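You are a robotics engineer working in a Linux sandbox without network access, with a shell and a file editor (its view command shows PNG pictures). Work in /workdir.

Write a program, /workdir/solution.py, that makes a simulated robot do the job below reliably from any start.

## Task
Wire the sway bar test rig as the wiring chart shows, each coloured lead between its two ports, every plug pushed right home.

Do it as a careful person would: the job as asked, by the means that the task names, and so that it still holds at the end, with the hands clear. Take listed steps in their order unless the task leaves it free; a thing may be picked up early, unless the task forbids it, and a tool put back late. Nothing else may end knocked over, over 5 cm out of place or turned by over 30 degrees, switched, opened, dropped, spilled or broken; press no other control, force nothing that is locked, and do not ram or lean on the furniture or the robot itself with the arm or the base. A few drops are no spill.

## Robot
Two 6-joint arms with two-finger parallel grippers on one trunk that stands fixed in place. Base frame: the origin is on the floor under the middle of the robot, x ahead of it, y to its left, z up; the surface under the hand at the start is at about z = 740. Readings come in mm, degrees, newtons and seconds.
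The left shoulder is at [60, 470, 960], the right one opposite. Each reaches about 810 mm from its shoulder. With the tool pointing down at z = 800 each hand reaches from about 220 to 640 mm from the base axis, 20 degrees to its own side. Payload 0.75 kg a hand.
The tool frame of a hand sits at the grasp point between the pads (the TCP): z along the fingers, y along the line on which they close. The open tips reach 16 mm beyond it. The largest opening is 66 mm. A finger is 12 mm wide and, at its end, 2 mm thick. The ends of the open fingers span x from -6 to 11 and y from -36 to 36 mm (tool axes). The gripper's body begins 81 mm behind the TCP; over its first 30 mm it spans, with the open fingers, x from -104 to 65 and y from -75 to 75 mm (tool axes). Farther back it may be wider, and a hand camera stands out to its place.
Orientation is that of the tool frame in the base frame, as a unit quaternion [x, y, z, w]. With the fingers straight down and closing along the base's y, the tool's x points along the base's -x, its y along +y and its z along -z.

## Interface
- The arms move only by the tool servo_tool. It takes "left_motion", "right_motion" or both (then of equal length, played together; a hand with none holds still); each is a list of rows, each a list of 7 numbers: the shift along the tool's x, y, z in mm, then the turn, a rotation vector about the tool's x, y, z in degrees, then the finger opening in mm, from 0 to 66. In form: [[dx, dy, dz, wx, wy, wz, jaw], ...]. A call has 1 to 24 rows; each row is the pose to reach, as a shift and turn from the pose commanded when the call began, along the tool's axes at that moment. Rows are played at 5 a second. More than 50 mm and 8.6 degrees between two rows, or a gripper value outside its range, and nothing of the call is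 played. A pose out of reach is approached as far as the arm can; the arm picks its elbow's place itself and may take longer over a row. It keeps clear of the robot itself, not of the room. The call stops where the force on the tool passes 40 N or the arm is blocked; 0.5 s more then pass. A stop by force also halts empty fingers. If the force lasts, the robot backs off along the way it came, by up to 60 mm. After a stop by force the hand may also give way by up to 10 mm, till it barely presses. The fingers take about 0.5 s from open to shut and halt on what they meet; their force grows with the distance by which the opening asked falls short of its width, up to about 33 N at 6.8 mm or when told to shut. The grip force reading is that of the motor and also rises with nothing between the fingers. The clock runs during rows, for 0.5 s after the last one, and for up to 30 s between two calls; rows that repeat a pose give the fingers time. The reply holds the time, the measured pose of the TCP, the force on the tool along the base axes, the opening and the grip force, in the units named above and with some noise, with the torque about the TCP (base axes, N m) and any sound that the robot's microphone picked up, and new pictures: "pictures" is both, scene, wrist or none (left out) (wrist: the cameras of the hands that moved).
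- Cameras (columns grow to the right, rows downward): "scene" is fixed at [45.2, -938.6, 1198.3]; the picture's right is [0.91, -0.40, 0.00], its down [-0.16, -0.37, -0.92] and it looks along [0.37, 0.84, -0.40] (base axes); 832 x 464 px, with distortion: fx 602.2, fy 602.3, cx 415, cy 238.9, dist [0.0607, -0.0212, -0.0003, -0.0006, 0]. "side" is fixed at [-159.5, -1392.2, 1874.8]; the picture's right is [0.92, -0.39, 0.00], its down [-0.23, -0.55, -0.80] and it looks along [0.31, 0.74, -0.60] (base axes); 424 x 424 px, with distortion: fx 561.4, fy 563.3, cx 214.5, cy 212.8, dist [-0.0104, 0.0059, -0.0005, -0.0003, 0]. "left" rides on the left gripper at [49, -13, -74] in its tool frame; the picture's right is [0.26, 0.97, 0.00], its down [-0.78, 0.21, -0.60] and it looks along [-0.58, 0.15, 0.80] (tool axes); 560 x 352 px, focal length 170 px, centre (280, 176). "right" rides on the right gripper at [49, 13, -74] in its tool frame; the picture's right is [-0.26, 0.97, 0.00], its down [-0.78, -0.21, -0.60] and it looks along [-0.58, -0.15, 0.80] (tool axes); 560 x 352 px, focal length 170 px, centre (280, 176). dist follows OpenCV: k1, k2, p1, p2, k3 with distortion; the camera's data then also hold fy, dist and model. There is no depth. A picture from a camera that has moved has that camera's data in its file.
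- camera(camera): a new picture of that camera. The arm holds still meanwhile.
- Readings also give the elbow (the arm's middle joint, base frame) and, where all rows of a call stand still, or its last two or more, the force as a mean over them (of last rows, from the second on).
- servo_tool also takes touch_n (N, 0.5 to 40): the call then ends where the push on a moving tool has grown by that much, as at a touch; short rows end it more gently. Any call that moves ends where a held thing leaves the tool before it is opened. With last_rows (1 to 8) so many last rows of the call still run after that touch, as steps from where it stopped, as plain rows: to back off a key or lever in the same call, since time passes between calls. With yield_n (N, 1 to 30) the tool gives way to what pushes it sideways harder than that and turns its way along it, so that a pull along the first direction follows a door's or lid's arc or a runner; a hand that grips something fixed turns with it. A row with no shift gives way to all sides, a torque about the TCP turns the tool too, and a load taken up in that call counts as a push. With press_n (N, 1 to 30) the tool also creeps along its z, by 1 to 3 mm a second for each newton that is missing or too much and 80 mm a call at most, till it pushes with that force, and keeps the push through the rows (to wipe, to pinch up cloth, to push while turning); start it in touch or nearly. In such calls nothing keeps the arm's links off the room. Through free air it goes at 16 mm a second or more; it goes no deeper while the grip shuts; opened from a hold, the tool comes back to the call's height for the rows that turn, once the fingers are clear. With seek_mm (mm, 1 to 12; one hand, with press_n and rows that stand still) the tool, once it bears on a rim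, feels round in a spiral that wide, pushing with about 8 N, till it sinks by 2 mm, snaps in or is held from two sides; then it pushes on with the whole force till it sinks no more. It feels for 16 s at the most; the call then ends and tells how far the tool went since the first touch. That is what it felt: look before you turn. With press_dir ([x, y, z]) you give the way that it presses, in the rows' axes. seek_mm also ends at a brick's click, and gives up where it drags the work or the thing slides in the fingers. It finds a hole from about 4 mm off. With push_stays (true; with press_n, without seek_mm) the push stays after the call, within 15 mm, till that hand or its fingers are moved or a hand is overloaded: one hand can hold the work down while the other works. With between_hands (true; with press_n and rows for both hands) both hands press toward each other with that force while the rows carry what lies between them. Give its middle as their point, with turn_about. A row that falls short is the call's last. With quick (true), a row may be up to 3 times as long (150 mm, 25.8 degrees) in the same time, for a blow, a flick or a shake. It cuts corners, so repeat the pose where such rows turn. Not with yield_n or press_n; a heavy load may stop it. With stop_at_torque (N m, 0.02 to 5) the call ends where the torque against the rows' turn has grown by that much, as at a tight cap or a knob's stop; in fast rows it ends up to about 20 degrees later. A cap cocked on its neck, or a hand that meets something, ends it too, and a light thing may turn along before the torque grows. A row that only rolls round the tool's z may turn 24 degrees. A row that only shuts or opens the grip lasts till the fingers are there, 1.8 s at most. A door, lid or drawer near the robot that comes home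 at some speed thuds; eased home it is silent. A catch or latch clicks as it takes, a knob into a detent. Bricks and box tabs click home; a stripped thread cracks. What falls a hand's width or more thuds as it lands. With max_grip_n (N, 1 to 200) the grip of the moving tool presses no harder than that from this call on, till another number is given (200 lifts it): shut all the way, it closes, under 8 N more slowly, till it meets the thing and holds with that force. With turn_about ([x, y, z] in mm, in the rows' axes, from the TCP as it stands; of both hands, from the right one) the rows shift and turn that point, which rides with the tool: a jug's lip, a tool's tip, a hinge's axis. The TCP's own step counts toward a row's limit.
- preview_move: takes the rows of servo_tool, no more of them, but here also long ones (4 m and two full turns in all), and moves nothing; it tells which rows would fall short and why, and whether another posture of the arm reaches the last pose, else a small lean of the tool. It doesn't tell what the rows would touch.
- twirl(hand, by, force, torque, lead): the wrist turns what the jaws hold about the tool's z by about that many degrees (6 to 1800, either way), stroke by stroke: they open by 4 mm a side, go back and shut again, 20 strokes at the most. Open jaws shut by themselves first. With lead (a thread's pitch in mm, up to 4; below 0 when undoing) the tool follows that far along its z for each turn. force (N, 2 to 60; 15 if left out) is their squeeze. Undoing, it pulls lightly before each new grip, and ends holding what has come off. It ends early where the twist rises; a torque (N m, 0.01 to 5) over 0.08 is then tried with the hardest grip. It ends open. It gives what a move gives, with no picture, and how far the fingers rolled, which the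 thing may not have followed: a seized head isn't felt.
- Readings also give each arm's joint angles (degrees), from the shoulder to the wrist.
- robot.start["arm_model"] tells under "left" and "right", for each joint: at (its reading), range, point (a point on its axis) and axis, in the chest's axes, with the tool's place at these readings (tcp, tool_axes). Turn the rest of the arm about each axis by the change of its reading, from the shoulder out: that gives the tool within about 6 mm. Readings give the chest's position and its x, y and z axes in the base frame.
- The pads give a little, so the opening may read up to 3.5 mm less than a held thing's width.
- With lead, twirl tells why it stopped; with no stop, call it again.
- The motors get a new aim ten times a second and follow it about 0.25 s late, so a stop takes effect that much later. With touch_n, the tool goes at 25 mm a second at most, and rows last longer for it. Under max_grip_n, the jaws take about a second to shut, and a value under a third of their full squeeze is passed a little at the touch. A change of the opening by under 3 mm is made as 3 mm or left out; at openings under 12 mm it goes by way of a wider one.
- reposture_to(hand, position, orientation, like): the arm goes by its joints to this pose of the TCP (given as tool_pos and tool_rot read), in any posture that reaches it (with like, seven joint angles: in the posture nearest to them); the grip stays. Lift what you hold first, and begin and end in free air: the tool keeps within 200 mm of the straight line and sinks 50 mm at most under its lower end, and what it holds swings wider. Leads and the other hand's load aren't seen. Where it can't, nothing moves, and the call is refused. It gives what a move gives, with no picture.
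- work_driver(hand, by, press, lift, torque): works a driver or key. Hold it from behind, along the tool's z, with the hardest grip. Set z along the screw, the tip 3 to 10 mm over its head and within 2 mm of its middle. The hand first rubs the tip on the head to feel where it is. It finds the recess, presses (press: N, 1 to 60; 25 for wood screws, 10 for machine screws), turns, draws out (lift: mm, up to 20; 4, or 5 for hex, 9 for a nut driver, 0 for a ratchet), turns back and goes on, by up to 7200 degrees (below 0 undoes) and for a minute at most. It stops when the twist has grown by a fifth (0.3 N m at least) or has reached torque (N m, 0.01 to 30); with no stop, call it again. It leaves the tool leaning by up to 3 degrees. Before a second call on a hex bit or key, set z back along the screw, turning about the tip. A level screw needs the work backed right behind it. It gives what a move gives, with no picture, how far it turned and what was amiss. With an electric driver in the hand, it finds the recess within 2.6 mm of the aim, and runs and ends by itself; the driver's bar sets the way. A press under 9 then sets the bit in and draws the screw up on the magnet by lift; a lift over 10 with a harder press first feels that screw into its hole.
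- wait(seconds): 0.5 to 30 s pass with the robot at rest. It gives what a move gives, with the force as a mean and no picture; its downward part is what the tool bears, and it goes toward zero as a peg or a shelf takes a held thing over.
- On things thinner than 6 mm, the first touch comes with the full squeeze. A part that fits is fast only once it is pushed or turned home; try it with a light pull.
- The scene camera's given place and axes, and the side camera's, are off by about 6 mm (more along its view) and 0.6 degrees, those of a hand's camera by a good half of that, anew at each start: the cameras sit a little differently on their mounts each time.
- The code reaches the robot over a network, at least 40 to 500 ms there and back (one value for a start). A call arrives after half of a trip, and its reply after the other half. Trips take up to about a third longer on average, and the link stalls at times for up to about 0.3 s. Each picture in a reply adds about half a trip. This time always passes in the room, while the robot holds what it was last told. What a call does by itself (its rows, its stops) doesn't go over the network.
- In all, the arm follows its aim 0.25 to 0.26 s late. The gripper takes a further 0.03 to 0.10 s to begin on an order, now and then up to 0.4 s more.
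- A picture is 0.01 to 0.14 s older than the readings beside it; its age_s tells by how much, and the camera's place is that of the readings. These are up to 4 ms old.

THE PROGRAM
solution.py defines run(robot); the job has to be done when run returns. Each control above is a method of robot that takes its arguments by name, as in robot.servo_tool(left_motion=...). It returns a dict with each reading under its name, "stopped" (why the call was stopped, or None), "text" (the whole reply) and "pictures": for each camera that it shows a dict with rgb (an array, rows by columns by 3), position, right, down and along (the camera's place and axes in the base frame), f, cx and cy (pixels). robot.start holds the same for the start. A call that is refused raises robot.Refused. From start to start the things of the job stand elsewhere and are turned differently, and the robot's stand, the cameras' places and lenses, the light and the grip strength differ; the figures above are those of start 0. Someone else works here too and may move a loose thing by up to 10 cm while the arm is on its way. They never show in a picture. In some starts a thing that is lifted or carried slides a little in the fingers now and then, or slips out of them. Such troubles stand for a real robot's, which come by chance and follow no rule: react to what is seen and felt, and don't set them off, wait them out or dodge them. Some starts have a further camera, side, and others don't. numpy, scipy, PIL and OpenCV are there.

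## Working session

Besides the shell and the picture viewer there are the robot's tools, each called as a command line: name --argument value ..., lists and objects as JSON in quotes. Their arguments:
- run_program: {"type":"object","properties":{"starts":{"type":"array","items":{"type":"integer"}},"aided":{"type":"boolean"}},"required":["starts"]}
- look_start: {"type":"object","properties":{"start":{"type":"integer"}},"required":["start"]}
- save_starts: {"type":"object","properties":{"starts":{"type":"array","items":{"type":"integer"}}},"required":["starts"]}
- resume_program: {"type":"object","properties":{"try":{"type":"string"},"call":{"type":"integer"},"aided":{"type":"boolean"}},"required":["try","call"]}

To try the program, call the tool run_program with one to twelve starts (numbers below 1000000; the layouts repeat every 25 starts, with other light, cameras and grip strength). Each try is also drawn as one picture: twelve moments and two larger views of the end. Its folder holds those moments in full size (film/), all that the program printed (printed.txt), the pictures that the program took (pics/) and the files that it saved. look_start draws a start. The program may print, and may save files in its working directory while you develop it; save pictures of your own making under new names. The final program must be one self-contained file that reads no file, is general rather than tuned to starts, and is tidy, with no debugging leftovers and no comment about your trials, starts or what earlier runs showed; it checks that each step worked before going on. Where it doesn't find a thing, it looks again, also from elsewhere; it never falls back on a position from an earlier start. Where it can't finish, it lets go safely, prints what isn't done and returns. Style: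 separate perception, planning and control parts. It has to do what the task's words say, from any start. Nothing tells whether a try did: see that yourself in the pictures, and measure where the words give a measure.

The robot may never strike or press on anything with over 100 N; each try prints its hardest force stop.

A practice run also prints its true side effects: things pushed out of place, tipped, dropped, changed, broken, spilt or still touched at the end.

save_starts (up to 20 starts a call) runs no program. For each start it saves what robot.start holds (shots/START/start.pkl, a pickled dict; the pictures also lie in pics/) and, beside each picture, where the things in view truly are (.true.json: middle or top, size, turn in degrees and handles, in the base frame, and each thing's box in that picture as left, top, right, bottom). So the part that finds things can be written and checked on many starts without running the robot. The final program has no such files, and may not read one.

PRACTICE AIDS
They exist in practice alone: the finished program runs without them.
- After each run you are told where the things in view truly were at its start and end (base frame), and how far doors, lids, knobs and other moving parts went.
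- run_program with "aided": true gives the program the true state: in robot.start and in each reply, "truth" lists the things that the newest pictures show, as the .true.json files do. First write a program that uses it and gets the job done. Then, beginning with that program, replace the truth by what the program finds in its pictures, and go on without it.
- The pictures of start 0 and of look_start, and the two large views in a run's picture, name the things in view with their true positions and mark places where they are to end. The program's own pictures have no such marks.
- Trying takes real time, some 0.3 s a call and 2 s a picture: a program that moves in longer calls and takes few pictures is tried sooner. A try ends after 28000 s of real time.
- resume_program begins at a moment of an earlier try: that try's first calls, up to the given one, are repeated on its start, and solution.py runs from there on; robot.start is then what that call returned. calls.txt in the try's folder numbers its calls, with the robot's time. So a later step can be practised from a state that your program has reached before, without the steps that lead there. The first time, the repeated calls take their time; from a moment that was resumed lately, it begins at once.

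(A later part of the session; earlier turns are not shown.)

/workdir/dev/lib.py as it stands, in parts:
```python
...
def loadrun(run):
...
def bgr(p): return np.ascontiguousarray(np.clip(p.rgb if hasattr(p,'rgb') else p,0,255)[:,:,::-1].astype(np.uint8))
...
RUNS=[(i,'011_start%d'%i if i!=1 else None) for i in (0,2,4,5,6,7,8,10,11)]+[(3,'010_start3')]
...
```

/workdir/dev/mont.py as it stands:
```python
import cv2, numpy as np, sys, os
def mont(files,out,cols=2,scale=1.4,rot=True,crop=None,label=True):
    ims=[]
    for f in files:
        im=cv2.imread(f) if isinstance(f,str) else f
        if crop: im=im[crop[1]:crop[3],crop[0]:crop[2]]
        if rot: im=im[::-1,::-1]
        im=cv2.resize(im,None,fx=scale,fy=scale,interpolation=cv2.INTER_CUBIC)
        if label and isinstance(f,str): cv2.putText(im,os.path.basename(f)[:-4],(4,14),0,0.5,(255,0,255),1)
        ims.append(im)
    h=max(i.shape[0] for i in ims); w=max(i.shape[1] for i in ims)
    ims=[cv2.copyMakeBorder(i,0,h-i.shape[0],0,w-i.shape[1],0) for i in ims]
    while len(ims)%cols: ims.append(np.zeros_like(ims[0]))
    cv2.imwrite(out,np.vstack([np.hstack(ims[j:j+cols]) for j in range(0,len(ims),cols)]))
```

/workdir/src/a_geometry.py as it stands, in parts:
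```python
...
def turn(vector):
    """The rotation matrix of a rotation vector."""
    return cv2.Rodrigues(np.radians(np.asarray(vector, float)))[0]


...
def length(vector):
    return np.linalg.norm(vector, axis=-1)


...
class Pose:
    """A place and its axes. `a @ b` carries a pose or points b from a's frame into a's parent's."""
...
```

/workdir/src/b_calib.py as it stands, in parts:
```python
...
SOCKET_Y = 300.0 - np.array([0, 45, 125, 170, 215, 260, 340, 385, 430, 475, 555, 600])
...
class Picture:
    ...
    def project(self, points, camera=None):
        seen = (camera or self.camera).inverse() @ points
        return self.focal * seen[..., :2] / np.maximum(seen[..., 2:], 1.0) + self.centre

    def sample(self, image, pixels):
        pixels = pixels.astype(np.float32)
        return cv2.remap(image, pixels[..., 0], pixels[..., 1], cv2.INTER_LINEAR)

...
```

```bash
cd /workdir; sed -n '/^def one/,/^def run/p' runs/009_start1/solution.py | cut -c1-260; python3 - <<'EOF'
import sys; sys.path.insert(0,'dev')
from lib import *
P,rig,cal,log=loadrun('011_start0')
k=cal['right'].kinematics; print(k.limits, k.points.round(0), k.axes.round(2))
EOF
```

```text
def one(robot,R,c,yaw,k,roll):
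    u=np.array([np.cos(np.radians(yaw)),np.sin(np.radians(yaw)),0]); c=np.array(c,float)
    g=c-4*u; O=ori(yaw,20)
    tcp=g-O@[0,0,10]; tcp[2]=758
    R.go(tcp+[0,0,50],O,jaw=32,pictures='wrist',hold=1)
    for h in (12,4,0,0): R.step(tcp+[0,0,h],O,tag='down%d'%h)
    R.pic('down')
    R.raw(R.cp,R.cR,jaw=0,hold=3,pictures='wrist',tag='shut')
    tip=c+27.5*u; tip=R.tR.T@(tip-R.tp); tip[1]=0; ax=R.tR.T@u; print('tip',tip,'ax',ax)
    R.raw(R.cp+[-20,0,35],R.cR,pictures='wrist',tag='lift',hold=1)
    S=sockets(RIG)[k]; O=ori(RIG[2],np.degrees(np.arctan2(ax[2],-ax[0])),roll); n=np.array([1,0,0.])
    R.go(S-O@tip-25*n,O)
    T=S+[0,-1,1]-O@tip
    R.step(T-16*n,O,learn=False)
    for d in (10,6,3,1): R.step(T-d*n,O,tag='app')
    for d in (1,3,5):
        x0=R.tp[0]; R.step(T+d*n,O,tag='creep',learn=False); e=R.tp+R.tR@tip-S; print('   CREEP',e)
        if d-e[0]>1.2: break
    def push(F,off=(0,0,0),w=(0,0,0),**kw):
        e=R.tp+R.tR@tip-S; O2=rv(w)@O
        qc=R.ik(S+e+off+np.sign(F)*n-O2@tip,O2)-R.cal[:6]+R.load(F*n,S)
        R.raw(*R.fk(qc)[:2],tag='push%d'%F,step=8,hold=2,**kw);  print('   PUSH tip-S',R.tp+R.tR@tip-S,R.rep.get('right_mean force'))
    for F in (5,8,10,12,14,16,18,20): push(F)
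    if (R.tp+R.tR@tip-S)[0]<7: return
    for off in ((0,10,0),(0,-10,0),(0,0,4),(0,0,-4)): push(20,off)
    for w in ((0,5,0),(0,-5,0),(0,0,5),(0,0,-5),(8,0,0),(-8,0,0)): push(20,w=w)
    for F in (24,28,31,34,37): push(F,pictures='wrist')
    R.raw(R.p,R.R,tag='relax',step=12)
    R.raw(R.cp,R.cR,jaw=20,hold=2,pictures='wrist')
    R.raw(R.cp,R.cR,jaw=0,hold=2)
    rep=R.call([[0,0,0,0,0,0,0]]*12,press_n=30,press_dir=(R.R.T@n).tolist(),tag='press'); print(rep['text'][-400:]); print('   PUSH tip-S',R.tp+R.tR@tip-S)
    R.raw(R.cp,R.cR,jaw=20,hold=2,pictures='wrist')
    save()
def run(robot):
[[-175.  175.]
 [-104.   70.]
 [   2.  178.]
 [-175.  175.]
 [-105.  126.]
 [-175.  175.]] [[  60. -470.  912.]
 [  60. -470.  960.]
 [ 155. -409. 1244.]
 [ 323. -301. 1230.]
 [ 407. -248. 1223.]
 [ 406. -248. 1118.]] [[ 0.    0.    1.  ]
 [-0.54  0.84  0.  ]
 [-0.54  0.84  0.  ]
 [ 0.84  0.54 -0.07]
 [-0.54  0.84  0.  ]
 [-0.01 -0.01 -1.  ]]
```

```bash
cd /workdir; cat > src/c_wiring.py <<'EOF'
# ======================================================================================
# Perception: the chart
# ======================================================================================

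# The chart draws the rig's four boxes to scale, with a white dot for each socket and a coloured line below it.
CHART = Pose((170, 0, 130), turn(27 * Y))
CHART_BOXES = ((0, 1), (2, 5), (6, 9), (10, 11))
CHART_INKS = {"red": (0.2, 0.72, 0.75), "yellow": (0.08, 0.25, 0.7), "green": (0.72, 0.4, 0.67),
              "blue": (0.72, 0.55, 0.2), "white": (0.1, 0.1, 0.1), "black": (0.8, 0.8, 0.8)}


def draw_boxes(scale):
    """The chart's boxes and dots at so many pixels to a mm of the rig, and the pixels of the dots."""
    def pixel(y, z):
        return np.rint(scale * np.c_[345 - y, 72 - z + 0 * y]).astype(int)

    drawing, dots = np.ones(pixel(-345, -22)[0, ::-1], np.float32), pixel(SOCKET_Y, 0)
    for first, last in CHART_BOXES:
        corners = pixel(SOCKET_Y[first] + 30, 65)[0], pixel(SOCKET_Y[last] - 30, -16)[0]
        cv2.rectangle(drawing, *(corner.tolist() for corner in corners), 0.3 if first else 0.5, -1)
    for dot in dots:
        cv2.circle(drawing, dot.tolist(), round(9 * scale), 1.0, -1)
    return cv2.GaussianBlur(drawing, (0, 0), 3 * scale), dots


def best_match(image, pattern):
    """How well a pattern matches where it does best, and its corner's pixel there."""
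    _, score, _, corner = cv2.minMaxLoc(cv2.matchTemplate(image, pattern, cv2.TM_CCOEFF_NORMED))
    return score, np.array(corner)


def read_chart(picture, rig):
    """The colour that the chart gives each socket, or None where the picture leaves a doubt."""
    zs, ys = np.mgrid[220:-120:-1.0, 330:-330:-1.0]
    board = picture.sample(picture.rgb, picture.project(rig @ CHART @ np.dstack([0 * ys, ys, zs])))
    board = cv2.copyMakeBorder(cv2.GaussianBlur(board, (0, 0), 0.8), *[20] * 4, cv2.BORDER_CONSTANT)
    grey = board.mean(2)
    scale = max(np.arange(0.36, 0.75, 0.01), key=lambda scale: best_match(grey, draw_boxes(scale)[0])[0])
    drawing, dots = draw_boxes(scale)
    score, corner = best_match(grey, drawing)
    if score < 0.5 or corner.min() < 8 or (corner + drawing.shape[::-1] > np.array(grey.shape[::-1]) - 15).any():
        return None
    colours = []
    for first, last in CHART_BOXES:
        top, left, right = round(45 * scale), dots[first, 0] - round(40 * scale), dots[last, 0] + round(40 * scale)
        near = grey[corner[1] + top - 6:corner[1] + len(drawing) + 6, corner[0] + left - 8:corner[0] + right + 8]
        shift = best_match(near, drawing[top:, left:right])[1] - (8, 6)
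        for column, row in dots[first:last + 1] + corner + shift + (0, round(25 * scale)):
            strip = board[row - 1:row + 2, column - round(22 * scale):column + round(22 * scale) + 1].mean(0)
            inks = 1 - strip / (np.percentile(strip, 85, axis=0) + 1)
            ink = max(inks[len(inks) // 2 - 4:len(inks) // 2 + 5], key=np.sum)
            colours.append(min(CHART_INKS, key=lambda colour: min(
                length(ink - strength * np.array(CHART_INKS[colour])) for strength in np.arange(0.55, 1.3, 0.05))))
    return colours if sorted(colours) == sorted(2 * COLOURS) else None


EOF
cat > dev/ch5.py <<'EOF'
from lib import *
OK='red yellow red white black green yellow black white blue green blue'.split()
for i,run in RUNS:
    P,rig,cal,log=loadrun(run); t=time.time()
    r=[read_chart(p,rig) for p in P[-3:]+P[:6]]
    print(i,['-' if x is None else x==OK for x in r],round((time.time()-t)/9,2))
EOF
cd dev; python3 ch5.py
```

```text
0 ['-', '-', '-', '-', '-', '-', '-', '-', '-'] 0.18
2 ['-', '-', '-', '-', '-', '-', '-', '-', '-'] 0.18
4 ['-', '-', '-', '-', '-', '-', '-', '-', '-'] 0.18
5 ['-', '-', '-', '-', '-', '-', '-', '-', '-'] 0.19
6 ['-', '-', '-', '-', '-', '-', '-', '-', '-'] 0.19
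7 ['-', '-', '-', '-', '-', '-', '-', '-', '-'] 0.19
8 ['-', '-', '-', '-', '-', '-', '-', '-', '-'] 0.19
10 ['-', '-', '-', '-', '-', '-', '-', '-', '-'] 0.19
11 ['-', '-', '-', '-', '-', '-', '-', '-', '-'] 0.19
3 ['-', '-', '-', '-', '-', '-', '-', '-', '-'] 0.19
```

```bash
cd /workdir/dev; cat > ch6.py <<'EOF'
from lib import *
ims=[]
for i,run in RUNS[:4]:
    P,rig,cal,log=loadrun(run); picture=P[-3]
    zs, ys = np.mgrid[220:-120:-1.0, 330:-330:-1.0]
    board = picture.sample(picture.rgb, picture.project(rig @ CHART @ np.dstack([0 * ys, ys, zs])))
    grey=board.mean(2)
    scale = max(np.arange(0.36, 0.75, 0.01), key=lambda scale: best_match(grey, draw_boxes(scale)[0])[0])
    d,dots=draw_boxes(scale); s,c=best_match(grey,d); print(scale,s,c)
    board[:d.shape[0],:d.shape[1]]=255*d[...,None]
    ims.append(bgr(board))
mont(ims,'/workdir/pics/a.png',2,1,rot=False)
EOF
python3 ch6.py
```

```text
0.42000000000000004 0.8743023872375488 [150 298]
0.36 1.0 [ 33 283]
0.36 1.0 [ 32 220]
0.36 1.0 [ 19 232]
```

View /workdir/pics/a.png

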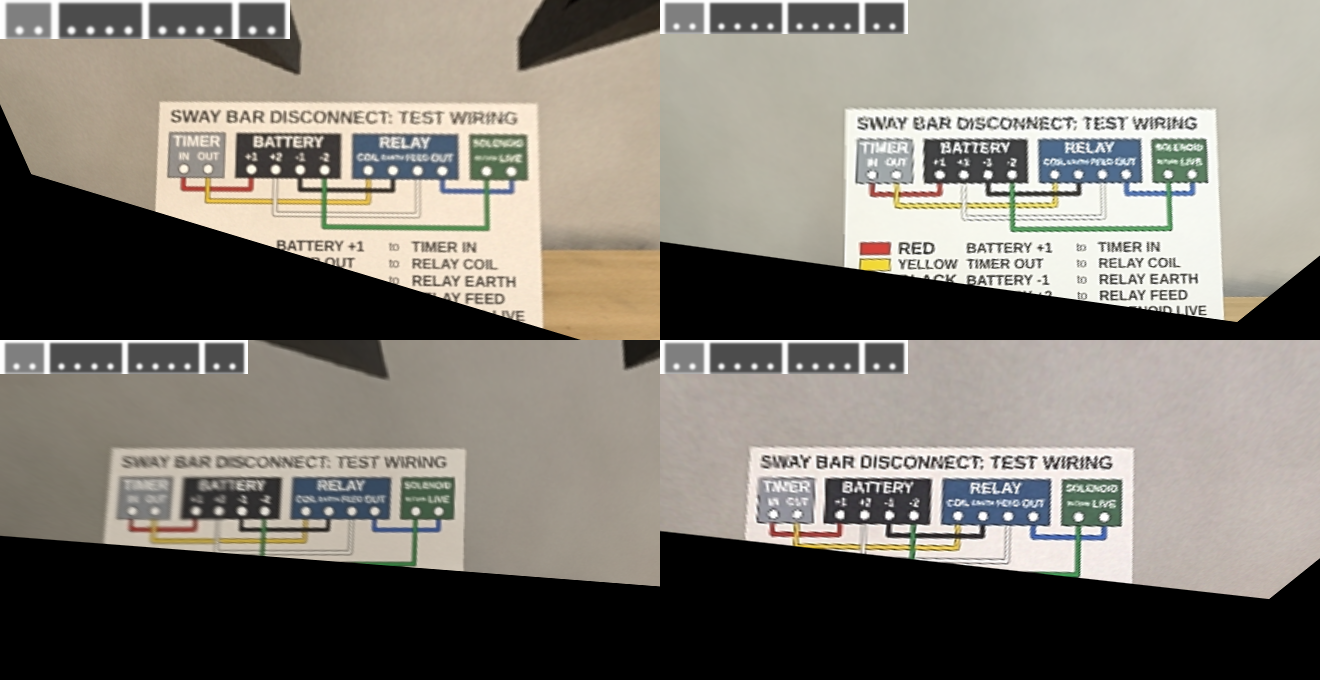

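```bash
cd /workdir; python3 - <<'EOF'
s=open('src/c_wiring.py').read()
s=s.replace("""    _, score, _, corner = cv2.minMaxLoc(cv2.matchTemplate(image, pattern, cv2.TM_CCOEFF_NORMED))""","""    grain = np.float32(5 * (np.indices(image.shape).sum(0) % 2))  # keeps blank parts from matching anything
    _, score, _, corner = cv2.minMaxLoc(cv2.matchTemplate(image + grain, pattern, cv2.TM_CCOEFF_NORMED))""")
s=s.replace("72 - z + 0 * y","78 - z + 0 * y").replace("SOCKET_Y[first] + 30, 65","SOCKET_Y[first] + 30, 69").replace("round(45 * scale), dots","round(52 * scale), dots")
open('src/c_wiring.py','w').write(s)
EOF
cd dev; python3 ch5.py
```

```text
0 ['-', True, '-', '-', '-', '-', '-', '-', '-'] 0.23
2 ['-', True, '-', '-', '-', '-', '-', '-', '-'] 0.23
4 ['-', '-', '-', '-', '-', '-', '-', '-', '-'] 0.22
5 ['-', '-', '-', '-', '-', '-', '-', '-', '-'] 0.22
6 ['-', '-', '-', '-', '-', '-', '-', '-', '-'] 0.22
7 ['-', True, '-', '-', '-', '-', '-', '-', '-'] 0.23
8 [True, '-', '-', '-', '-', '-', '-', '-', '-'] 0.22
10 ['-', True, '-', '-', '-', '-', '-', '-', '-'] 0.22
11 ['-', '-', '-', '-', '-', '-', '-', '-', '-'] 0.21
3 ['-', True, '-', '-', '-', '-', '-', '-', '-'] 0.21
```

```bash
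cd /workdir/dev; cat > ch6.py <<'EOF'
from lib import *
src=open('/workdir/src/c_wiring.py').read().replace("            colours.append(min(","            MARK.append((column,row,ink))\n            colours.append(min(").replace("    return colours if","    globals().update(BOARD=board,INFO=(scale,score,colours))\n    return colours if")
exec(src); ims=[]
for i,run in RUNS[:4]+RUNS[-2:]:
    P,rig,cal,log=loadrun(run); MARK=[]; read_chart(P[-3],rig); print(INFO); print(np.array([m[2] for m in MARK]).T)
    im=cv2.resize(bgr(BOARD),None,fx=2,fy=2,interpolation=cv2.INTER_CUBIC)
    for c,r,_ in MARK: cv2.circle(im,(2*int(c)+1,2*int(r)+1),2,(255,0,255),-1)
    c,r,_=MARK[0]; ims.append(im[2*r-130:2*r+70,2*c-60:2*c+720])
mont(ims,'/workdir/pics/a.png',2,1,rot=False)
EOF
python3 ch6.py
```

```text
(np.float64(0.5400000000000001), 0.7838684916496277, ['red', 'yellow', 'red', 'white', 'black', 'green', 'yellow', 'black', 'white', 'blue', 'green', 'black'])
[[0.3  0.2  0.31 0.15 0.7  0.64 0.19 0.69 0.13 0.62 0.58 0.6 ]
 [0.68 0.27 0.65 0.15 0.72 0.44 0.26 0.71 0.13 0.54 0.44 0.54]
 [0.7  0.59 0.67 0.16 0.73 0.62 0.54 0.73 0.13 0.33 0.59 0.36]]
(np.float64(0.5300000000000001), 0.803193986415863, ['black', 'yellow', 'red', 'white', 'black', 'green', 'yellow', 'black', 'white', 'blue', 'green', 'blue'])
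[[0.42 0.19 0.37 0.12 0.77 0.66 0.22 0.76 0.13 0.65 0.64 0.65]
 [0.69 0.25 0.65 0.12 0.77 0.47 0.26 0.76 0.13 0.54 0.45 0.54]
 [0.71 0.56 0.68 0.13 0.78 0.64 0.52 0.77 0.13 0.34 0.61 0.33]]
(np.float64(0.5100000000000001), 0.8168177604675293, ['black', 'yellow', 'black', 'white', 'black', 'black', 'yellow', 'black', 'white', 'blue', 'green', 'blue'])
[[0.33 0.15 0.36 0.15 0.61 0.53 0.19 0.66 0.15 0.62 0.61 0.64]
 [0.47 0.19 0.53 0.15 0.62 0.42 0.24 0.67 0.14 0.55 0.44 0.55]
 [0.49 0.39 0.55 0.15 0.64 0.53 0.44 0.69 0.14 0.35 0.59 0.32]]
(np.float64(0.5500000000000002), 0.7827242612838745, ['black', 'black', 'black', 'white', 'black', 'black', 'yellow', 'black', 'white', 'blue', 'green', 'blue'])
[[0.46 0.34 0.45 0.17 0.81 0.71 0.26 0.81 0.18 0.7  0.71 0.72]
 [0.73 0.4  0.73 0.16 0.82 0.57 0.33 0.83 0.18 0.59 0.49 0.61]
 [0.74 0.66 0.74 0.16 0.82 0.69 0.59 0.82 0.18 0.36 0.66 0.36]]
(np.float64(0.5600000000000002), 0.8145899772644043, ['black', 'yellow', 'black', 'white', 'black', 'black', 'yellow', 'black', 'white', 'blue', 'green', 'blue'])
[[0.31 0.19 0.3  0.11 0.51 0.45 0.17 0.55 0.11 0.51 0.5  0.52]
 [0.46 0.23 0.43 0.1  0.51 0.35 0.22 0.56 0.11 0.45 0.38 0.46]
 [0.45 0.37 0.44 0.1  0.51 0.44 0.4  0.55 0.1  0.28 0.47 0.26]]
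(np.float64(0.5300000000000001), 0.6500968933105469, ['red', 'yellow', 'black', 'white', 'black', 'black', 'yellow', 'black', 'white', 'black', 'black', 'black'])
[[0.39 0.22 0.39 0.15 0.69 0.59 0.18 0.65 0.15 0.58 0.53 0.56]
 [0.65 0.28 0.63 0.15 0.7  0.46 0.23 0.65 0.15 0.53 0.43 0.53]
 [0.67 0.53 0.64 0.15 0.7  0.57 0.45 0.64 0.14 0.36 0.52 0.37]]
```

View /workdir/pics/a.png

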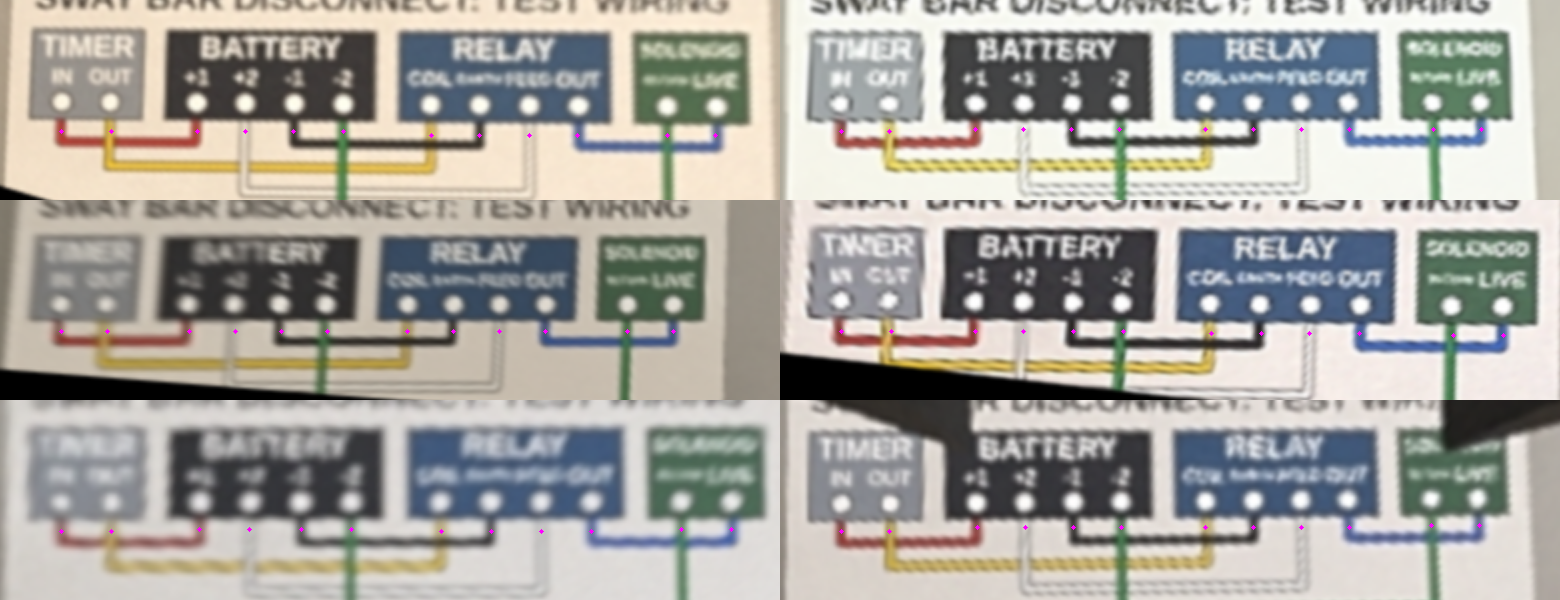

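```bash
cd /workdir; python3 - <<'EOF'
s=open('src/c_wiring.py').read()
a=s.index('CHART_INKS = '); b=s.index('def draw_boxes')
s=s[:a]+'''INK_HUES = {"red": (-0.82, 0.38, 0.44), "yellow": (-0.52, -0.29, 0.81),
            "green": (0.46, -0.81, 0.35), "blue": (0.58, 0.21, -0.79)}


def name_ink(ink):
    """The colour of an ink that takes these shares of red, green and blue from the paper."""
    hue = ink - ink.mean()
    if length(hue) > 0.05:
        return max(INK_HUES, key=lambda colour: hue @ INK_HUES[colour])
    return "black" if ink.mean() > 0.32 else "white"


'''+s[b:]
a=s.index('            ink = max('); b=s.index('    return colours if')
s=s[:a]+'''            colours.append(name_ink(max(inks[len(inks) // 2 - 4:len(inks) // 2 + 5], key=np.sum)))
'''+s[b:]
open('src/c_wiring.py','w').write(s)
EOF
cd dev; python3 ch5.py
```

```text
0 [True, True, '-', '-', '-', '-', True, '-', '-'] 0.23
2 [True, True, '-', '-', '-', '-', True, True, True] 0.22
4 [True, '-', '-', '-', '-', '-', '-', '-', '-'] 0.22
5 [True, '-', '-', '-', '-', '-', '-', '-', True] 0.23
6 [True, True, '-', '-', '-', '-', True, True, True] 0.22
7 [True, True, '-', '-', '-', '-', '-', '-', True] 0.23
8 [True, '-', '-', '-', '-', '-', True, True, True] 0.23
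10 [True, True, '-', '-', '-', '-', True, True, True] 0.23
11 [True, True, '-', '-', '-', '-', True, True, True] 0.23
3 [True, True, '-', '-', '-', '-', True, True, '-'] 0.22
```

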